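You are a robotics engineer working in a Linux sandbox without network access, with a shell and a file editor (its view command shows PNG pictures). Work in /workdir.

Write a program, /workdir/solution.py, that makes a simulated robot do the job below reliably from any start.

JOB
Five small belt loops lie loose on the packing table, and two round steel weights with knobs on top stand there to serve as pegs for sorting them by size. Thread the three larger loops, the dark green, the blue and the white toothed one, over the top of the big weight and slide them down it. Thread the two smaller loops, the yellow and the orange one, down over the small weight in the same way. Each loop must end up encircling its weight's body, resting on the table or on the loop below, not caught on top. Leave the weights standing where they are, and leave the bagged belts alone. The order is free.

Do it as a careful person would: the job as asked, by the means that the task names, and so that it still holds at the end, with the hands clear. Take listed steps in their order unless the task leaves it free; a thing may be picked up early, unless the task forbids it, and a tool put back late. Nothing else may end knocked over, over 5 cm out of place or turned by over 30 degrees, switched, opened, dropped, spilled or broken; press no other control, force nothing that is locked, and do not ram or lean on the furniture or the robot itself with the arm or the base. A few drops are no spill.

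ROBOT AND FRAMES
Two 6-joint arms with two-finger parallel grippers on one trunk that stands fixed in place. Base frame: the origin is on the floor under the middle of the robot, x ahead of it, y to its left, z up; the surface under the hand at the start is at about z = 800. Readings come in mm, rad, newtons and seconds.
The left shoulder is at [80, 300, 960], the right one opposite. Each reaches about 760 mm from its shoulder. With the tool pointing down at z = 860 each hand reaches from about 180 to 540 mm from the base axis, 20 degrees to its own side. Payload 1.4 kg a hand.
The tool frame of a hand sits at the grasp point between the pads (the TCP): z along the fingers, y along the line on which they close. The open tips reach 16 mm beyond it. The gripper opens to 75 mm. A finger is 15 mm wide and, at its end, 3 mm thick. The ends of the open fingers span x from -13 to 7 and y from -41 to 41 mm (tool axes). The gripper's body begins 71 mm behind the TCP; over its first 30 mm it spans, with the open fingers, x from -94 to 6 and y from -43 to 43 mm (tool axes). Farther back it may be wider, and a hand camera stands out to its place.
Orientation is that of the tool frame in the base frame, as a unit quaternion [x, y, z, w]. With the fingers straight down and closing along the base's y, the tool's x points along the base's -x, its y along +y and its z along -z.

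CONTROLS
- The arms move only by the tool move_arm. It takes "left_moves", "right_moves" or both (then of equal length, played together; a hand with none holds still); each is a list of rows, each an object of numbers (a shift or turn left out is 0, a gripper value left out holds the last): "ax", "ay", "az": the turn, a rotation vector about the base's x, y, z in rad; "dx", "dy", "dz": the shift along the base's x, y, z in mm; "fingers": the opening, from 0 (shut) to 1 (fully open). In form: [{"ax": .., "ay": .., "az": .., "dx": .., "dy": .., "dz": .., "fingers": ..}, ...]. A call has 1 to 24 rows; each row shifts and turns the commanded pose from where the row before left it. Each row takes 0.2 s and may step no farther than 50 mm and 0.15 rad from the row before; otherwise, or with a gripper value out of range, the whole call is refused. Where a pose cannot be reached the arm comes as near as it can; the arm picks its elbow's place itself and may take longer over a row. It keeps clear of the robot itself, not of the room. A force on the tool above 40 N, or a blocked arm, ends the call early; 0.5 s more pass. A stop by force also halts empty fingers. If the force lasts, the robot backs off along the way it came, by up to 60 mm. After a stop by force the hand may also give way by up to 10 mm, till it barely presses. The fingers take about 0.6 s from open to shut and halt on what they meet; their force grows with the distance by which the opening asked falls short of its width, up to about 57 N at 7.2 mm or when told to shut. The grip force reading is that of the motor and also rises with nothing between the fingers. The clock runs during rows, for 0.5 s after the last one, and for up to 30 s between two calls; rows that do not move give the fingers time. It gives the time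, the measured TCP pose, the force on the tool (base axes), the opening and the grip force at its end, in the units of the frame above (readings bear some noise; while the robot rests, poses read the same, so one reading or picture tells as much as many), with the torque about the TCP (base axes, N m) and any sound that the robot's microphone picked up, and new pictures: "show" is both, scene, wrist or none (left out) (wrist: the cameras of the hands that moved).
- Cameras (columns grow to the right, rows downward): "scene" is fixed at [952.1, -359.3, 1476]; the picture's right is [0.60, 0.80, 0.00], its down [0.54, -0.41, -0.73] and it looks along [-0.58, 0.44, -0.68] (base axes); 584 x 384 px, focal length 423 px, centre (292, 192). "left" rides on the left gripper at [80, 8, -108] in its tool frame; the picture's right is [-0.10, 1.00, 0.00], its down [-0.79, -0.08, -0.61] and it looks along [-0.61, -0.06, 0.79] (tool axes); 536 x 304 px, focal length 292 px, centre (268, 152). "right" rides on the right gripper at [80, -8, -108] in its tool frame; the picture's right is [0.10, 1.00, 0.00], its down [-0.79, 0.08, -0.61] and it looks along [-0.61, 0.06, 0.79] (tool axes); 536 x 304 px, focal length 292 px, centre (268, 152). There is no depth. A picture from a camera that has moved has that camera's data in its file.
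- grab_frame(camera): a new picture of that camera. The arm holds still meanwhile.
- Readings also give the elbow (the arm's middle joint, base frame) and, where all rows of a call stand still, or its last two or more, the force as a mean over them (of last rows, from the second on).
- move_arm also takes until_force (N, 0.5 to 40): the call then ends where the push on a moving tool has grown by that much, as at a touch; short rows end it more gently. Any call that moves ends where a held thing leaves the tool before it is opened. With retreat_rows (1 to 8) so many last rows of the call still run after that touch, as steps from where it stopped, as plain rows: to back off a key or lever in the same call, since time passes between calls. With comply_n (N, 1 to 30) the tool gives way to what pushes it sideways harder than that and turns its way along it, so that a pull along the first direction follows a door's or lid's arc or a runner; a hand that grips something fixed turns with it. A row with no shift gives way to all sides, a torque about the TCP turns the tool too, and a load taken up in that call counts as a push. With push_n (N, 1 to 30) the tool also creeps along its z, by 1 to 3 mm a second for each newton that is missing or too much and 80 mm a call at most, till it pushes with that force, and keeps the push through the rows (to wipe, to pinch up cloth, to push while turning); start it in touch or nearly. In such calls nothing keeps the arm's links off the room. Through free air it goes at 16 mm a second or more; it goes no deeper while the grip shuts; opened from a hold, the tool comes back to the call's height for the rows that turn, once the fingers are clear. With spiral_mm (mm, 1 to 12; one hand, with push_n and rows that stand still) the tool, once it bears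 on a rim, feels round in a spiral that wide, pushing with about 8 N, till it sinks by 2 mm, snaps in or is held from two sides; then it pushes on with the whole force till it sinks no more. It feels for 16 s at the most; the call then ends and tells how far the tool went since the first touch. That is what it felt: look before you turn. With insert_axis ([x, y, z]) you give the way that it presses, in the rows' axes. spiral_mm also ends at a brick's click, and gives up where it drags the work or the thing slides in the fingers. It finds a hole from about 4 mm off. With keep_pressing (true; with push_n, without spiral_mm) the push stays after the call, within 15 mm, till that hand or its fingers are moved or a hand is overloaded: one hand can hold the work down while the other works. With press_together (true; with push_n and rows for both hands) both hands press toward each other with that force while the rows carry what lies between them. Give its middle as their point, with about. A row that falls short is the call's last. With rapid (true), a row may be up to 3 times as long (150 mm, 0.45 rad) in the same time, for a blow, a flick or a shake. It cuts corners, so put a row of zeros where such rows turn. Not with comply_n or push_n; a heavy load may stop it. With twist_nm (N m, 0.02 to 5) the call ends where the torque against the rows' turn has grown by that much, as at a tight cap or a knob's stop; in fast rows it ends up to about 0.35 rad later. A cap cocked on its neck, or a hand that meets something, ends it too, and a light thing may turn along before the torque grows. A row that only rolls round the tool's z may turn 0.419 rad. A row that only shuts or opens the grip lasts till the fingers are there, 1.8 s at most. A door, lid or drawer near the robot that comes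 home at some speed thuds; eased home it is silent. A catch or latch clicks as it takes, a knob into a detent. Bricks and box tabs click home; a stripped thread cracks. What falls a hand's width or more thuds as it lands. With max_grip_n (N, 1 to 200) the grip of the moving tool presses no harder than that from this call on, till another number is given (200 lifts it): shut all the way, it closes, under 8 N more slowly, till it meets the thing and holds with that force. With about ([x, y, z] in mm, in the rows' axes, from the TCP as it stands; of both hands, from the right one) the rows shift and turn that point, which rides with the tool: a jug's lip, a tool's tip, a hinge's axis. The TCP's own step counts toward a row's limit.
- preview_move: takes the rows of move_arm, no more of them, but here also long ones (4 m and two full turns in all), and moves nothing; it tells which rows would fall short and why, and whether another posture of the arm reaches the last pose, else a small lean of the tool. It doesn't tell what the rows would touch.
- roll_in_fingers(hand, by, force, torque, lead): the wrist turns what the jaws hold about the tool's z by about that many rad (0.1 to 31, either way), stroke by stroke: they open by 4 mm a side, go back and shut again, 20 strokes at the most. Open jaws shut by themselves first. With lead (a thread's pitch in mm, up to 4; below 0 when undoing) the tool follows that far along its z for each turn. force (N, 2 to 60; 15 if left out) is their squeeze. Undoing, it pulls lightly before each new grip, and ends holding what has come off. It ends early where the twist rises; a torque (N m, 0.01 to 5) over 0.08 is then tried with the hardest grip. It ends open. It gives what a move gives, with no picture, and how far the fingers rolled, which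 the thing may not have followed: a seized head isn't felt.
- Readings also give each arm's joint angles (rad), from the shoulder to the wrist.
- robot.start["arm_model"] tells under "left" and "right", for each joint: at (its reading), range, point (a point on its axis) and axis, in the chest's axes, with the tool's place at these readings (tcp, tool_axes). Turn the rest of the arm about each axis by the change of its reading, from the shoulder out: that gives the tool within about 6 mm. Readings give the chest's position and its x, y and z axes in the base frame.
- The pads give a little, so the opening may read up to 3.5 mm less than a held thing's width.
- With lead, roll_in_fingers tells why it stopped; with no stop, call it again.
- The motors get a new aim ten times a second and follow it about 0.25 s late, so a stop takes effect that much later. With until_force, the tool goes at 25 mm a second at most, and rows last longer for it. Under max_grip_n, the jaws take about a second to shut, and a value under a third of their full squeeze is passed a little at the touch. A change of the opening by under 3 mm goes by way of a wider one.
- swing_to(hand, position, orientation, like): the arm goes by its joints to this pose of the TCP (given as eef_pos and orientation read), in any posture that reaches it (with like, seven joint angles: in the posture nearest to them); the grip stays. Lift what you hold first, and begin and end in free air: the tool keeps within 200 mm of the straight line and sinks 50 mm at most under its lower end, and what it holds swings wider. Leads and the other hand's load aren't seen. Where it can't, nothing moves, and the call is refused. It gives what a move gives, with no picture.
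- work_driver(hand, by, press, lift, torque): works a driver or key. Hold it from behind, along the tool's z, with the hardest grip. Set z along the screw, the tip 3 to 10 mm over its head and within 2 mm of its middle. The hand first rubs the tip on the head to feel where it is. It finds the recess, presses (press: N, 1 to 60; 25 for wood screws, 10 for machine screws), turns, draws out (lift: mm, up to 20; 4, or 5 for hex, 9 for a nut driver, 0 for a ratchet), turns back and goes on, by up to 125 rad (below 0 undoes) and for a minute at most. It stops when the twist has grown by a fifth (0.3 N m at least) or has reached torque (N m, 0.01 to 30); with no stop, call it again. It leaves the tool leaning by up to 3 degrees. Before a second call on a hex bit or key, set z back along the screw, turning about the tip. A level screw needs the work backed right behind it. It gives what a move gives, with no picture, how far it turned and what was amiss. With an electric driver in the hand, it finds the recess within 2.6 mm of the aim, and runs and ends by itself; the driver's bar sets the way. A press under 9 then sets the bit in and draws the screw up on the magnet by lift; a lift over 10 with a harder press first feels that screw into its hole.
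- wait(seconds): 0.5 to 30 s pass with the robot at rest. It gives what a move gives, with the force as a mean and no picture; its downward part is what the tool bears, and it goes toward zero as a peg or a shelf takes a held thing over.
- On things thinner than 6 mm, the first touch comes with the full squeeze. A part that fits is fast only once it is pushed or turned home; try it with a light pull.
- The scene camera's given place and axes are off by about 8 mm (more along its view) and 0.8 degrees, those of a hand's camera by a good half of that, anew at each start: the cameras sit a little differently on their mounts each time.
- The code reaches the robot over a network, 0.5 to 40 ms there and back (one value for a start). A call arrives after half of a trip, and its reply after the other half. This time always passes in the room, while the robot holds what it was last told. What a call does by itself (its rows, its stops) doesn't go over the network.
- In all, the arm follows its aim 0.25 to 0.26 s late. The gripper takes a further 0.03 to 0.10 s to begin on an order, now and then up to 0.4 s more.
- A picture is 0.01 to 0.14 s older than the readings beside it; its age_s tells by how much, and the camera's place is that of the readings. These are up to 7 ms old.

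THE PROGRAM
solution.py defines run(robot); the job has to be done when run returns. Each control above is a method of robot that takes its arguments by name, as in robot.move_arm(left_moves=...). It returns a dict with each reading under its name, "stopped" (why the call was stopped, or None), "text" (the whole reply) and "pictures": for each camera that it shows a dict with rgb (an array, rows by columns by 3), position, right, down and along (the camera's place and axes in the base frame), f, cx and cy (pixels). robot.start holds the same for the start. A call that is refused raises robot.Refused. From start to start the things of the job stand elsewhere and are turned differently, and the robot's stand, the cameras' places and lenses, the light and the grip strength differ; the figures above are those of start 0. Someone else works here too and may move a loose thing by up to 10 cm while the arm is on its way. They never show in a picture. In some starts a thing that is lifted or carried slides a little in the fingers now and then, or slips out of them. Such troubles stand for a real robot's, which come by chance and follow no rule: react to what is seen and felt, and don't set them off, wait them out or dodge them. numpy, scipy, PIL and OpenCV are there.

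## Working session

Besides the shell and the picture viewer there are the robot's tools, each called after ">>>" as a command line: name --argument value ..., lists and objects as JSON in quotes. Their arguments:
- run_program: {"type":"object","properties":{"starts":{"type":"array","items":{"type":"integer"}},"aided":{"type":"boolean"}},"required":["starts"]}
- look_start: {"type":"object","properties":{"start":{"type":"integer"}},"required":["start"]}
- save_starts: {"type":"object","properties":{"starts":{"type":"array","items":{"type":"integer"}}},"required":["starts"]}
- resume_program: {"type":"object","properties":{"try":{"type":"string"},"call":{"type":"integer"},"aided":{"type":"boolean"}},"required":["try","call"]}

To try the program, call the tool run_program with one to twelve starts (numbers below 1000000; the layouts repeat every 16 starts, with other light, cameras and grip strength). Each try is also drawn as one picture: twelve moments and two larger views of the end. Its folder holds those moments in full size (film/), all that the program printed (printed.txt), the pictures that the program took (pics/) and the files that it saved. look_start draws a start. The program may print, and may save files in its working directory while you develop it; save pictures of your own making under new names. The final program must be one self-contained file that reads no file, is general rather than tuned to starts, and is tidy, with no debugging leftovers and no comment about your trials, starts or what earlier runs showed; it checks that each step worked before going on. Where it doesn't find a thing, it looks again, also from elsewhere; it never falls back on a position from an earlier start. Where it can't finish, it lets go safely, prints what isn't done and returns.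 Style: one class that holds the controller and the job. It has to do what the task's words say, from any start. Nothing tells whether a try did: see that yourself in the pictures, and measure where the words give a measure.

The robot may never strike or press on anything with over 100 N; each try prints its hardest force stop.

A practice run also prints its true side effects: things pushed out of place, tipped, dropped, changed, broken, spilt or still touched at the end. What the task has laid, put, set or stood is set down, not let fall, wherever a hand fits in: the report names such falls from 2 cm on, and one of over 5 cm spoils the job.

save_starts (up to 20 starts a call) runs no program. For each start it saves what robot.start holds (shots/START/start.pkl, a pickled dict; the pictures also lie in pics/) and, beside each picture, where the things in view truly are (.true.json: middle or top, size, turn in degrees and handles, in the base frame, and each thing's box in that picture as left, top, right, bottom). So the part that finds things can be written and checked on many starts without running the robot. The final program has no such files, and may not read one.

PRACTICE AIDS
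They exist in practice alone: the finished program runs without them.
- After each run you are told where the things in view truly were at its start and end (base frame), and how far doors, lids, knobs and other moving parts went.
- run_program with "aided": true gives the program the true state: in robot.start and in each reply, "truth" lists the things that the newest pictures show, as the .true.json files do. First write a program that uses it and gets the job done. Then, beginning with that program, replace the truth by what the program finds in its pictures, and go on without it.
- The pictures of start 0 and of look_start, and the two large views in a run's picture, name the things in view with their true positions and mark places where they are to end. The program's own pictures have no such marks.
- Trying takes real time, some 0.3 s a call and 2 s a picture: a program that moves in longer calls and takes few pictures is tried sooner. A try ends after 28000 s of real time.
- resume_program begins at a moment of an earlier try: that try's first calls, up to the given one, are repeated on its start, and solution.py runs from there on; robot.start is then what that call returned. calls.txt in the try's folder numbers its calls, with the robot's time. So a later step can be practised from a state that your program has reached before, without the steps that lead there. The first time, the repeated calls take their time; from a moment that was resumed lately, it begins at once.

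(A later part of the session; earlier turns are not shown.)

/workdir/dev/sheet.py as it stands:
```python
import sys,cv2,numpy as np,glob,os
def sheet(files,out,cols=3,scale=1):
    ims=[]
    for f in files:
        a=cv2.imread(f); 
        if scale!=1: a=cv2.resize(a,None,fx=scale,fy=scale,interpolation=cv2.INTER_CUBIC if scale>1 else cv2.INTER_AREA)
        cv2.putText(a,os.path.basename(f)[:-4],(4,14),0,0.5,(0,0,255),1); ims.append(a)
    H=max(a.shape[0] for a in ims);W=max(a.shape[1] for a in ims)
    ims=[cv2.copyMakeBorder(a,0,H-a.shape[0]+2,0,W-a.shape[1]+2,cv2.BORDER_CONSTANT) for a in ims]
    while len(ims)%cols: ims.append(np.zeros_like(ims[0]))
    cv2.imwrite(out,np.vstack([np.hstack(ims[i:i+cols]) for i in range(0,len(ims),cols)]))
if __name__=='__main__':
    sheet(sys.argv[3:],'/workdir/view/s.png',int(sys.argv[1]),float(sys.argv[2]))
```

View /workdir/view/s1.png

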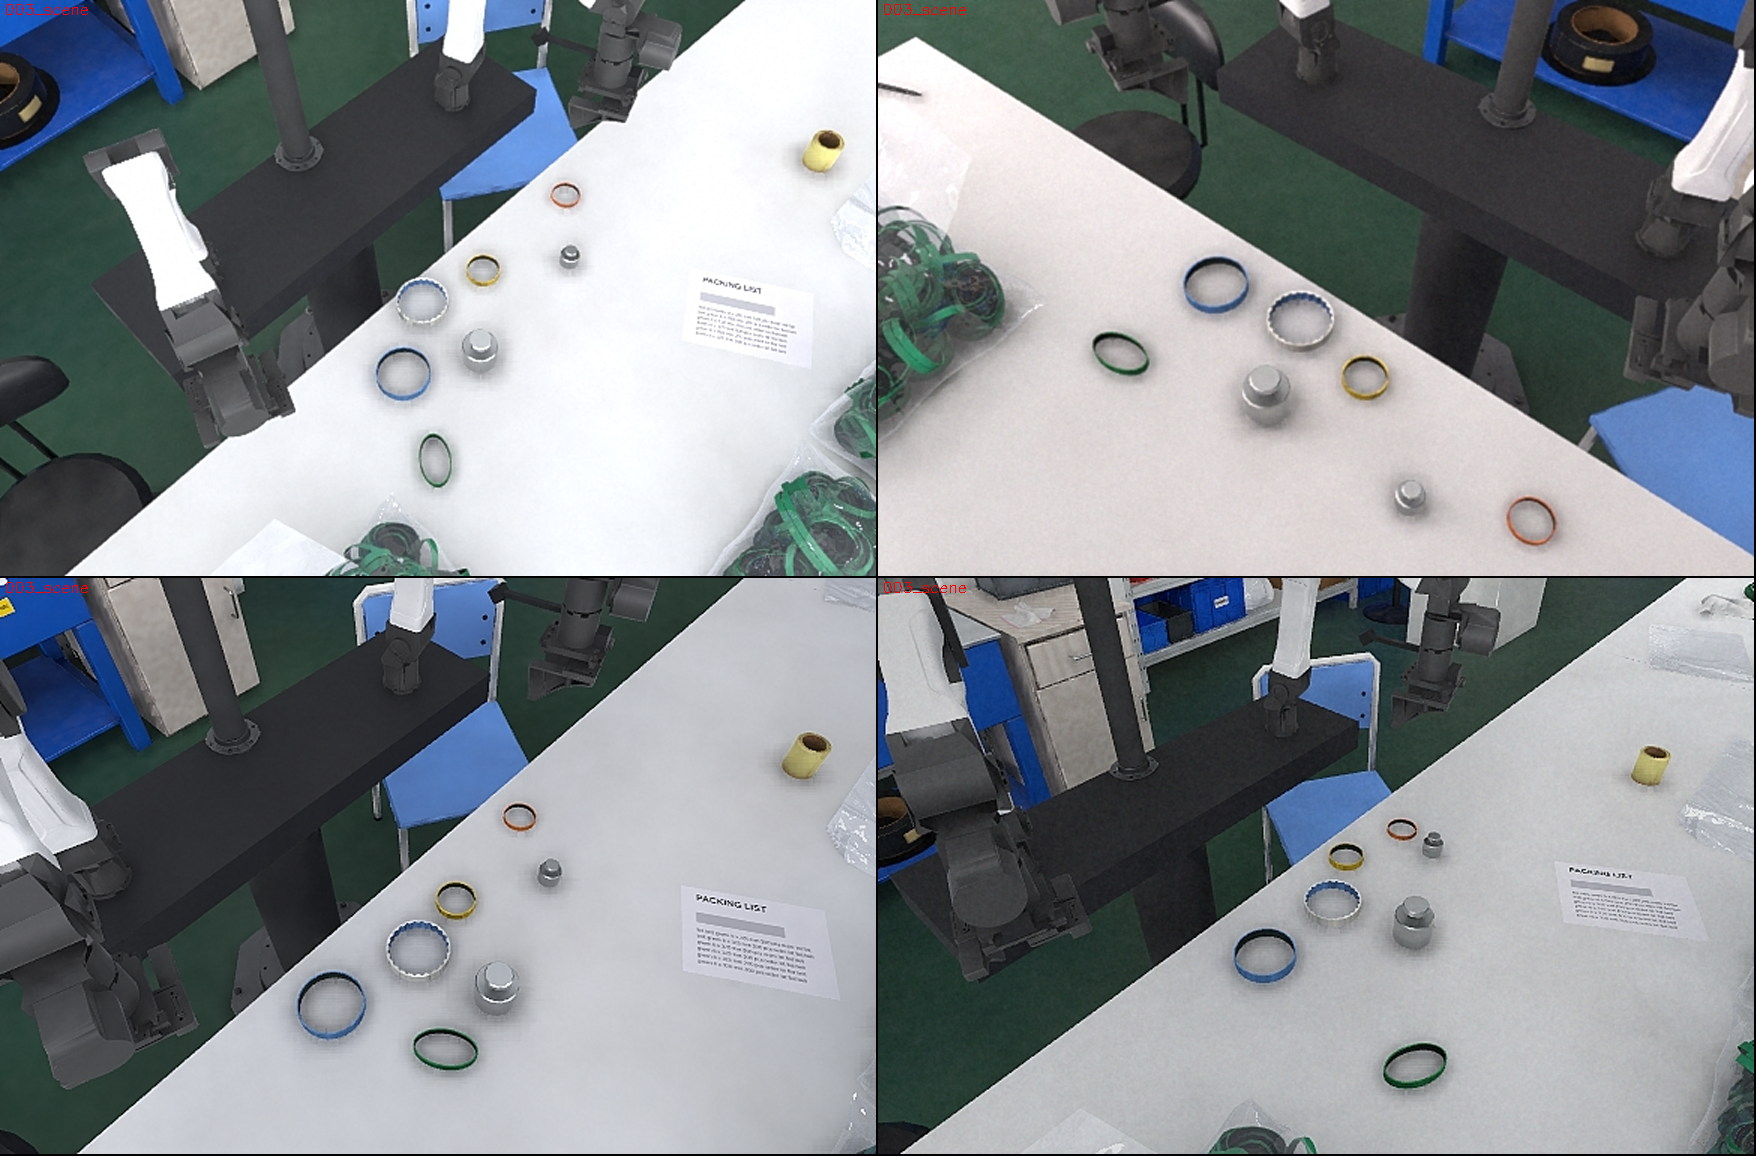

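View /workdir/view/s.png

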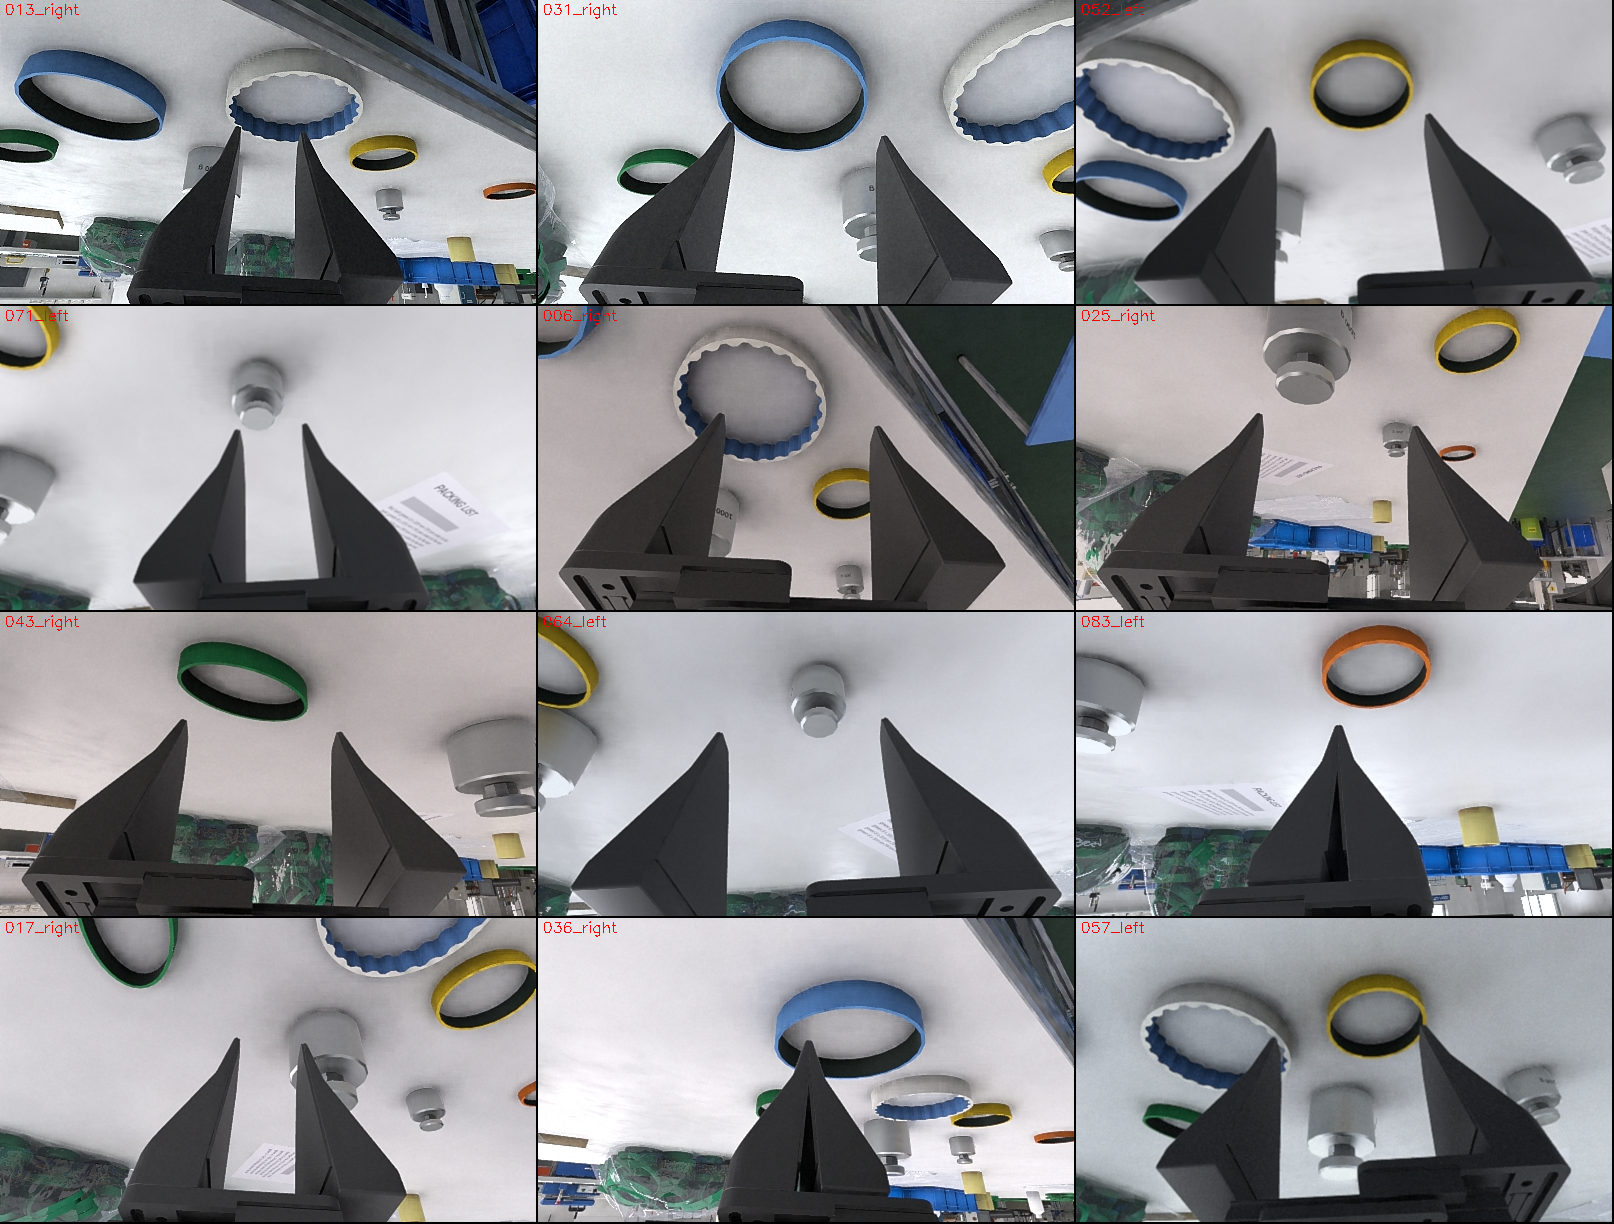

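```bash
cd /workdir; cat > dev/crop.py <<'EOF'
import cv2,numpy as np,sys
def crops(items,out,size=130,z=3,cols=4):
    ims=[]
    for f,x,y in items:
        a=cv2.imread(f); a=cv2.copyMakeBorder(a,size,size,size,size,cv2.BORDER_CONSTANT)
        c=a[y+size-size//2:y+size+size//2,x+size-size//2:x+size+size//2][::-1,::-1]
        ims.append(cv2.resize(c,None,fx=z,fy=z,interpolation=cv2.INTER_CUBIC))
    while len(ims)%cols: ims.append(ims[0]*0)
    cv2.imwrite(out,np.vstack([np.hstack(ims[i:i+cols]) for i in range(0,len(ims),cols)]))
R='runs/018_start%d/pics/%s.png'
crops([(R%(8,'071_left'),258,90),(R%(21,'064_left'),280,90),(R%(21,'025_right'),232,50),(R%(21,'043_right'),480,160),
(R%(34,'017_right'),325,140),(R%(34,'057_left'),266,210),(R%(21,'083_left'),40,95),(R%(8,'013_right'),390,205)],'view/s.png')
EOF
python3 dev/crop.py
```

```text
(no output)
```

View /workdir/view/s.png

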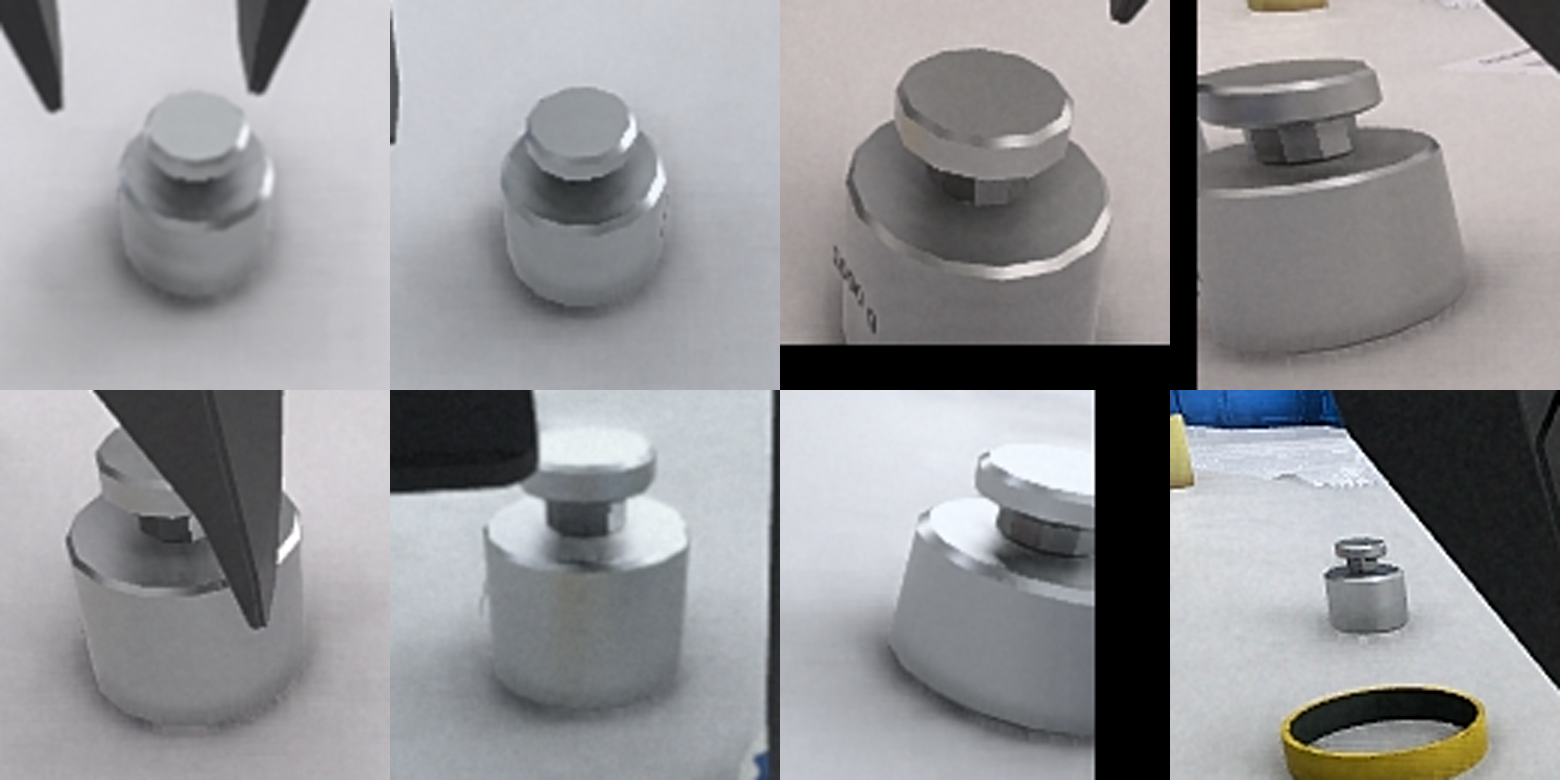

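```bash
cd /workdir; cat > dev/per.py <<'EOF'
import numpy as np, cv2, pickle, glob
from scipy.spatial.transform import Rotation as Rot
from scipy.optimize import least_squares
np.set_printoptions(precision=2,suppress=True,linewidth=200)
def ring(w,h): return [(0,0),(0,h),(-w,h),(-w,0)]
SH={'blue':dict(ab=[45,39],prof=ring(2.5,16),hue=212),
    'white':dict(ab=[45,39],prof=ring(4,16),hue=215),
    'green':dict(ab=[41.5,24.5],prof=ring(2.5,13),hue=140),
    'yellow':dict(ab=[30,26],prof=ring(2.5,12),hue=48),
    'orange':dict(ab=[27,23.5],prof=ring(2.5,8),hue=22),
    'big':dict(ab=[29,29],prof=[(-1,0),(0,42),(-2,44),(-18,44),(-11,57),(-11,64.5),(-12.5,66)],solid=[(0,0),(0,42),(-2,44),(-18,44.01),(-18,57),(-11,57.01),(-11,64.5),(-12.5,66)]),
    'small':dict(ab=[16.8,16.8],prof=[(-.6,0),(0,24.5),(-1.2,25.7),(-10.5,25.7),(-6.4,33),(-6.4,38),(-7.3,39)],solid=[(0,0),(0,24.5),(-1.2,25.7),(-10.5,25.71),(-10.5,33),(-6.4,33.01),(-6.4,38),(-7.3,39)])}
def key(t):
    n=t['name']
    if n=='check weight': return 'big' if t['size'][0]>50 else 'small'
    return {'90 mm flat belt':'blue','90 mm timing belt':'white','green belt':'green','60 mm flat belt':'yellow','54 mm flat belt':'orange'}.get(n)
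def T(p=(0,0,0),w=(0,0,0)):
    M=np.eye(4); M[:3,:3]=Rot.from_rotvec(w).as_matrix(); M[:3,3]=p; return M
inv=np.linalg.inv
def ap(M,P): return P@M[:3,:3].T+M[:3,3]
def campose(pic):
    M=np.eye(4); M[:3,:3]=Rot.from_matrix(np.array([pic['right'],pic['down'],pic['along']]).T).as_matrix(); M[:3,3]=pic['position']; return M
def proj(pic,P): return P[...,:2]/np.maximum(P[...,2:],1)*pic['f']+[pic['cx']-.5,pic['cy']-.5]
def tpose(t): return T([t['centre'][0],t['centre'][1],t['foot_top_z'][0]],[0,0,np.radians(t['yaw'])])
def inside(k,P,m=-0.3):
    s=SH[k]; a,b=s['ab']; z=P[...,2]
    rho=np.hypot(P[...,0]/a,P[...,1]/b)+1e-9
    d=(rho-1)*rho/np.maximum(np.hypot(P[...,0]/a/a,P[...,1]/b/b),1e-9)
    if 'solid' in s:
        pr=np.array(s['solid']); return (z>0)&(z<pr[-1,1]+m)&(d<np.interp(z,pr[:,1],pr[:,0])+m)
    return (z>-m)&(z<s['prof'][1][1]+m)&(d<m)&(d>s['prof'][2][0]-m)
def contour(k,C,n=48):
    """C camera in the object's frame. returns points, tangents, edge id, angle"""
    s=SH[k]; a,b=s['ab']; t=(np.arange(n)+.5)*2*np.pi/n; P=[];D=[];I=[];A=[]
    for i,(d,z) in enumerate(s['prof']):
        p=np.c_[(a+d)*np.cos(t),(b+d)*np.sin(t),np.full(n,z)]; dd=np.c_[-(a+d)*np.sin(t),(b+d)*np.cos(t),np.zeros(n)]
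        near=((C-p)[:,0]*dd[:,1]-(C-p)[:,1]*dd[:,0])>0
        ok=~near if ('hue' in s and i==1) else np.ones(n,bool)
        P.append(p[ok]);D.append(dd[ok]/np.linalg.norm(dd[ok],axis=1)[:,None]);I+=[i]*ok.sum();A+=list(t[ok])
    rho=np.hypot(C[0]/a,C[1]/b)
    if rho>1.05:
        h=s['prof'][1][1]; zz=np.linspace(.15*h,.85*h,max(2,int(h/a*n/8)))
        for sg in (-1,1):
            u=np.arctan2(C[1]/b,C[0]/a)+sg*np.arccos(1/rho)
            P.append(np.c_[np.full(len(zz),a*np.cos(u)),np.full(len(zz),b*np.sin(u)),zz]);D.append(np.tile([0,0,1.],(len(zz),1)));I+=[-1]*len(zz);A+=[u]*len(zz)
    return np.vstack(P),np.vstack(D),np.array(I),np.array(A)
def finger(P,op,m=0):
    up=16-P[...,2]+m; y=np.abs(P[...,1])-op/2
    th=3+.4*up+.35*np.maximum(up-20,0)
    return (up>0)&(P[...,0]<7+m)&(P[...,0]>-8-up)&(((y>-m)&(y<th+m))|(up>80))
def visible(pic,k,P,poses,tool=None,op=0):
    Pc=ap(poses[k],P); L=np.linalg.norm(Pc,axis=1)
    ray=Pc[:,None]*(1-np.arange(1.5,140,.9)[None,:,None]/L[:,None,None]).clip(0)
    hid=np.zeros(len(P),bool)
    for j,M in poses.items():
        if np.linalg.norm(M[:3,3]-poses[k][:3,3])<200: hid|=inside(j,ap(inv(M),ray),-.3 if j==k else .8).any(1)
    if tool is not None:
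        ray=Pc[:,None]*(np.arange(30,160,2.)[None,:,None]/L[:,None,None]).clip(0,1)
        hid|=finger(ap(inv(tool),ray),op,2).any(1)
    uv=proj(pic,Pc); H,W=pic['rgb'].shape[:2]
    return ~hid&(Pc[:,2]>20)&(uv[:,0]>4)&(uv[:,0]<W-5)&(uv[:,1]>4)&(uv[:,1]<H-5)
def sample(im,uv):
    sh=uv.shape[:-1]; u=uv.astype(np.float32).reshape(-1,2); n=len(u); w=1024; pad=(-n)%w
    u=np.vstack([u,np.zeros((pad,2),np.float32)]).reshape(-1,w,2)
    o=cv2.remap(im,u,None,cv2.INTER_LINEAR,borderMode=cv2.BORDER_REPLICATE)
    return o.reshape(-1,*im.shape[2:])[:n].reshape(*sh,*im.shape[2:])
def prep(pic):
    if 'im' in pic: return pic
    a=pic['rgb'].astype(np.float32); g=a.mean(2); sat=(a.max(2)-a.min(2))/(g+20)
    tab=np.median(a[(sat<.2)&(g>np.percentile(g,55))],axis=0)
    im=cv2.GaussianBlur(a/tab,(0,0),.7); pic['im']=im
    hsv=cv2.cvtColor(im,cv2.COLOR_RGB2HSV); pic['hsv']=hsv
    return pic
def hue(pic,h,wd=14):
    hsv=pic['hsv']; dh=(hsv[...,0]-h+180)%360-180
    return (np.clip((hsv[...,1]-.15)/.2,0,1)*np.clip((hsv[...,2]-.1)/.1,0,1)*np.clip(2-np.abs(dh)/wd,0,1)).astype(np.float32)
def measure(pic,k,poses,reach,tool=None,op=0,n=48):
    P,D,I,A=contour(k,inv(poses[k])[:3,3],n); v=visible(pic,k,P,poses,tool,op); P,D,I,A=P[v],D[v],I[v],A[v]
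    if len(P)==0: return None
    uv=proj(pic,ap(poses[k],P)); t=proj(pic,ap(poses[k],P+D))-uv; t/=np.linalg.norm(t,axis=1)[:,None]+1e-9; N=np.c_[t[:,1],-t[:,0]]
    s=np.arange(-reach-1.5,reach+1.51,.5)
    pr=sample(pic['im'],uv[:,None,None]+N[:,None,None]*s[None,:,None,None]+t[:,None,None]*np.array([-1.5,0,1.5])[None,None,:,None]).mean(2)
    g=np.linalg.norm(pr[:,2:]-pr[:,:-2],axis=2)/3**.5; s=s[1:-1]
    peak=(g[:,1:-1]>=g[:,2:])&(g[:,1:-1]>g[:,:-2])
    sc=peak*np.minimum(g[:,1:-1],.08)**.5*np.exp(-.5*(s[1:-1]/(reach*.7))**2)
    j=sc.argmax(1)+1; r=np.arange(len(j)); g0,g1,g2=g[r,j-1],g[r,j],g[r,j+1]
    off=s[j]+.25*(g0-g2)/np.minimum(g0-2*g1+g2,-1e-9)
    w=np.clip((g1-.004)/.02,0,1)*(sc.max(1)>0)
    off=np.where(w>0,off,0)
    return dict(P=P,e=uv+N*off[:,None],N=N,w=w,I=I,A=A,off=off,g=g1)
def refine(pic,f,x0,sig,names,reaches=(4,3,2,1.5),tool=None,op=0,mean=None):
    x=np.array(x0,float); mean=x.copy() if mean is None else mean
    for reach in reaches:
        poses=f(x); M={k:measure(pic,k,poses,reach,tool,op) for k in names}; M={k:m for k,m in M.items() if m}
        def res(x):
            ps=f(x); out=[]
            for k,m in M.items():
                r=((proj(pic,ap(ps[k],m['P']))-m['e'])*m['N']).sum(1); c=reach*.4
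                out.append(m['w']**.5*c*np.sign(r)*np.log1p((r/c)**2)**.5/1.0)
            return np.concatenate(out+[(x-mean)/sig])
        o=least_squares(res,x,x_scale=sig,method='lm',max_nfev=100); x=o.x
    return x,M,o
def draw(pic,M,z=2):
    a=cv2.resize(pic['rgb'][...,::-1].copy(),None,fx=z,fy=z,interpolation=cv2.INTER_CUBIC)
    for k,m in M.items():
        for e,N,o,w in zip(m['e'],m['N'],m['off'],m['w']):
            p=(e-N*o+.5)*z-.5; cv2.circle(a,(int(round(p[0])),int(round(p[1]))),1,(0,0,255) if (abs(o)>1 or w<.2) else (255,0,255),-1)
    return a
def walls(k,C,n=24):
    s=SH[k]; a,b=s['ab']; h=s['prof'][1][1]; w=s['prof'][2][0]; t=(np.arange(n)+.5)*2*np.pi/n
    out=np.vstack([np.c_[a*np.cos(t),b*np.sin(t),np.full(n,z*h)] for z in (.2,.5,.8)])
    inn=np.vstack([np.c_[(a+w)*np.cos(t),(b+w)*np.sin(t),np.full(n,z*h)] for z in (.2,.5,.8)])
    return out,inn
def load(d):
    out=[]
    for tag,r,cmd in pickle.load(open(d+'/log.pkl','rb')):
        for c,p in (r.get('pictures') or {}).items(): out.append((tag,c,p,r))
    return out
def toolpose(r,h):
    M=np.eye(4); M[:3,:3]=Rot.from_quat(r[h+'_orientation']).as_matrix(); M[:3,3]=r[h+'_eef_pos']; return M
EOF
cat > dev/cal1.py <<'EOF'
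import sys; sys.path.insert(0,'dev')
from per import *
rng=np.random.default_rng(0)
def coarse(pic,C,tcp,objs,tool,op,x0,sig):
    x=x0.copy()
    maps={k:hue(pic,SH[k]['hue']) for k in objs if 'hue' in SH[k]}
    dark=np.clip((.4-pic['hsv'][...,2])/.15,0,1).astype(np.float32)
    cov=np.diag(sig**2)
    for it in range(24):
        if it%4==0:
            ps=f(x,C,tcp,objs); pts=[]; bl=max(1,6-it/3)
            for k in maps:
                o,i=walls(k,None)
                o=o[visible(pic,k,o,ps,tool,op)]; i=i[visible(pic,k,i,ps,tool,op)]
                B=lambda m:cv2.GaussianBlur(m,(0,0),bl)
                if k=='white': pts.append((ap(objs[k],i),B(maps[k])))
                else: pts+= [(ap(objs[k],o),B(maps[k])),(ap(objs[k],i),B(dark*(cv2.dilate(maps[k],np.ones((31,31)))>.5)))]
            pts=[p for p in pts if len(p[0])]
            if not pts: return x
        X=rng.multivariate_normal(x,cov,500)
        R=Rot.from_rotvec(X[:,3:]).as_matrix(); sc=-.25*(((X-x0)/sig)**2).sum(1)
        for P,m in pts:
            Q=np.einsum('nij,pj->npi',R.transpose(0,2,1),P-tcp)-np.einsum('nji,nj->ni',R,X[:,:3])[:,None]+tcp
            sc+=sample(m,proj(pic,ap(inv(C),Q))).sum(1)
        E=X[np.argsort(-sc)[:50]]; cov=.4*cov+.6*((E-x).T@(E-x))/50; x=E.mean(0)
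    return x
def f(x,C,tcp,objs):
    Ct=T(tcp+x[:3],x[3:6])@T(-tcp)@C
    return {k:inv(Ct)@M for k,M in objs.items()}
if __name__=='__main__':
  out=[]
  for d in sys.argv[1:]:
    known={}; prev={}
    for tag,c,pic,r in load(d):
        for t in r['truth']:
            if key(t): known[key(t)]=tpose(t)
        if c=='scene' or tag=='start' : continue
        prep(pic); C=campose(pic); tl=toolpose(r,c); tcp=tl[:3,3]; op=r[c+'_opening']; tool=inv(C)@tl
        objs={k:M for k,M in known.items() if np.linalg.norm(M[:3,3]-C[:3,3])<450}
        sig=np.array([8,8,8,.04,.04,.04])
        x=coarse(pic,C,tcp,objs,tool,op,prev.get(c,np.zeros(6)),sig*(.6 if c in prev else 1))
        x,M,o=refine(pic,lambda x:f(x,C,tcp,objs),x,sig,list(objs),(5,4,3,2,1.5),tool,op)
        good=np.concatenate([(np.abs(m['off'])<1)&(m['w']>.2) for m in M.values()])
        if good.mean()>.55 and len(M)>1: prev[c]=x
        print(d[-7:],c[0],len(out),x[:3].round(1),np.degrees(x[3:]).round(1),'%.2f'%good.mean(),len(good))
        out.append(dict(d=d,c=c,pic={k:v for k,v in pic.items() if k not in('im','hsv')},C=C,tcp=tcp,tl=tl,op=op,tool=tool,objs=objs,x=x,good=good.mean(),q=r[c+'_joint angles'],tag=tag))
        cv2.imwrite('view/c%03d.png'%(len(out)-1),draw(pic,M))
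  pickle.dump(out,open('dev/cal1.pkl','wb'))
EOF
time python3 dev/cal1.py runs/018_start8 runs/018_start21 runs/018_start34 runs/018_start47 | head -44
```

```text
_start8 r 0 [ -1.5 -12.2  -6.2] [-2.5  2.2  1.9] 0.51 137
_start8 r 1 [-3.9 -9.9  0.7] [-1.3  3.  -0.3] 0.64 157
_start8 r 2 [-5.  -3.9 -3.2] [ 0.6 -0.4 -3.4] 0.61 402
_start8 r 3 [-10.5 -11.2  -1.5] [-0.3 -0.  -3.9] 0.57 340
_start8 r 4 [-20.1   5.1   6.2] [ 1.1 -1.4 -1.9] 0.37 391
_start8 r 5 [-13.1  -4.3  -1.1] [-0.1 -0.8 -3.8] 0.70 521
_start8 r 6 [-3.8  0.9  0.1] [-2.9  3.1 -1.5] 0.57 220
_start8 r 7 [-4.2 -3.1 -2.1] [-0.6  3.3 -2.4] 0.56 307
_start8 r 8 [-3.4  0.2 -1.1] [-1.7  2.4 -2.3] 0.56 199
_start8 r 9 [-10.9  -3.4  10.8] [-1.6  3.2 -0.3] 0.78 120
_start8 r 10 [-6.6 -7.3  7.2] [-3.3  3.8 -0.5] 0.71 182
_start8 r 11 [-3.5 -6.8  1.4] [-0.9  3.4  0.6] 0.68 203
_start8 l 12 [-1.2 -8.2 -2.3] [-2.5 -2.2  3.2] 0.45 494
_start8 l 13 [  0.8 -12.2  -5.6] [-2.8 -2.5  2.6] 0.43 328
_start8 l 14 [-1.1 -7.9  2.3] [-2.4  0.1  2.3] 0.61 268
_start8 l 15 [-5.6 -9.3 -4.1] [-1.1 -2.1  2.8] 0.34 431
_start8 l 16 [-11.8  -1.9   9.6] [ 0.2 -2.7  3.6] 0.55 510
_start8 l 17 [-10.3  -2.6   9.8] [ 1.  -3.1  3.9] 0.60 378
_start8 l 18 [ 8.2 -3.3 -6.1] [-1.5  1.2  1. ] 0.53 175
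_start8 l 19 [ 1.8 -1.2  7.5] [ 0.9 -1.5  2.6] 0.74 325
_start8 l 20 [ 8.6  0.8 -6.8] [-6.8  1.8  5.7] 0.70 128
start21 r 21 [-5.3 -3.8  1.1] [ 0.9 -0.6 -2.1] 0.55 253
start21 r 22 [-3.1 -4.7  1.3] [ 2.6  0.7 -0.5] 0.63 341
start21 r 23 [-5.5 -1.5 -1.5] [ 2.4 -0.2 -1.6] 0.62 596
start21 r 24 [-4.   0.4  1.5] [ 2.   1.6 -2.2] 0.78 500
start21 r 25 [-6.5  2.   1.9] [ 0.   2.3 -1.9] 0.67 577
start21 r 26 [-6.  -1.1  2.3] [-0.5  2.2 -2.7] 0.66 584
start21 r 27 [ 1.  -3.5  1.2] [ 3.  -0.5 -0.9] 0.54 279
start21 r 28 [-3.3  3.3  0.2] [ 1.4 -0.4 -3. ] 0.62 168
start21 r 29 [-1.7 -2.4  1.8] [ 2.   0.3 -2.1] 0.54 332
start21 r 30 [-5.7  1.5  3. ] [ 2.2  1.  -1.7] 0.90 282
start21 r 31 [-5.5  0.8  3.1] [ 2.1  1.3 -1.8] 0.89 299
start21 r 32 [-7.3  1.1  4.2] [ 2.2  0.9 -1.7] 0.88 324
start21 l 33 [-0.5 -6.9  0.7] [0.3 0.1 2.5] 0.67 272
start21 l 34 [ 2.7  5.9 -2.3] [-1.1 -0.2 -1. ] 0.42 407
start21 l 35 [ 3.7  0.5 -1.7] [-1.   0.6 -0.6] 0.49 262
start21 l 36 [ 0.2 -1.1  4.3] [0.4 0.6 0.6] 0.64 368
start21 l 37 [ 4.4 -0.7  0. ] [-0.6  0.  -1.1] 0.76 290
start21 l 38 [ 6.5  0.7 -0.3] [-0.8 -0.3 -1.1] 0.53 411
start21 l 39 [ 6.5  2.5 -2.3] [-1.2 -0.8 -1.6] 0.76 339
start21 l 40 [ 6.5  0.2 -2. ] [-0.   0.6 -1.3] 0.52 348
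start21 l 41 [ 6.3  6.3 -4.6] [ 1.3  1.9 -3.4] 0.39 262
start34 r 42 [-2.  -5.6  0.2] [-4.4  3.7 -3.5] 0.55 307
start34 r 43 [ -4.4 -14.4  -5.7] [-0.2  0.6 -0.1] 0.65 353
real	1m1.241s
user	1m0.412s
sys	0m0.825s
```

```bash
cd /workdir; python3 dev/sheet.py 2 0.85 view/c002.png view/c005.png view/c016.png view/c023.png view/c034.png view/c040.png
```

```text
(no output)
```

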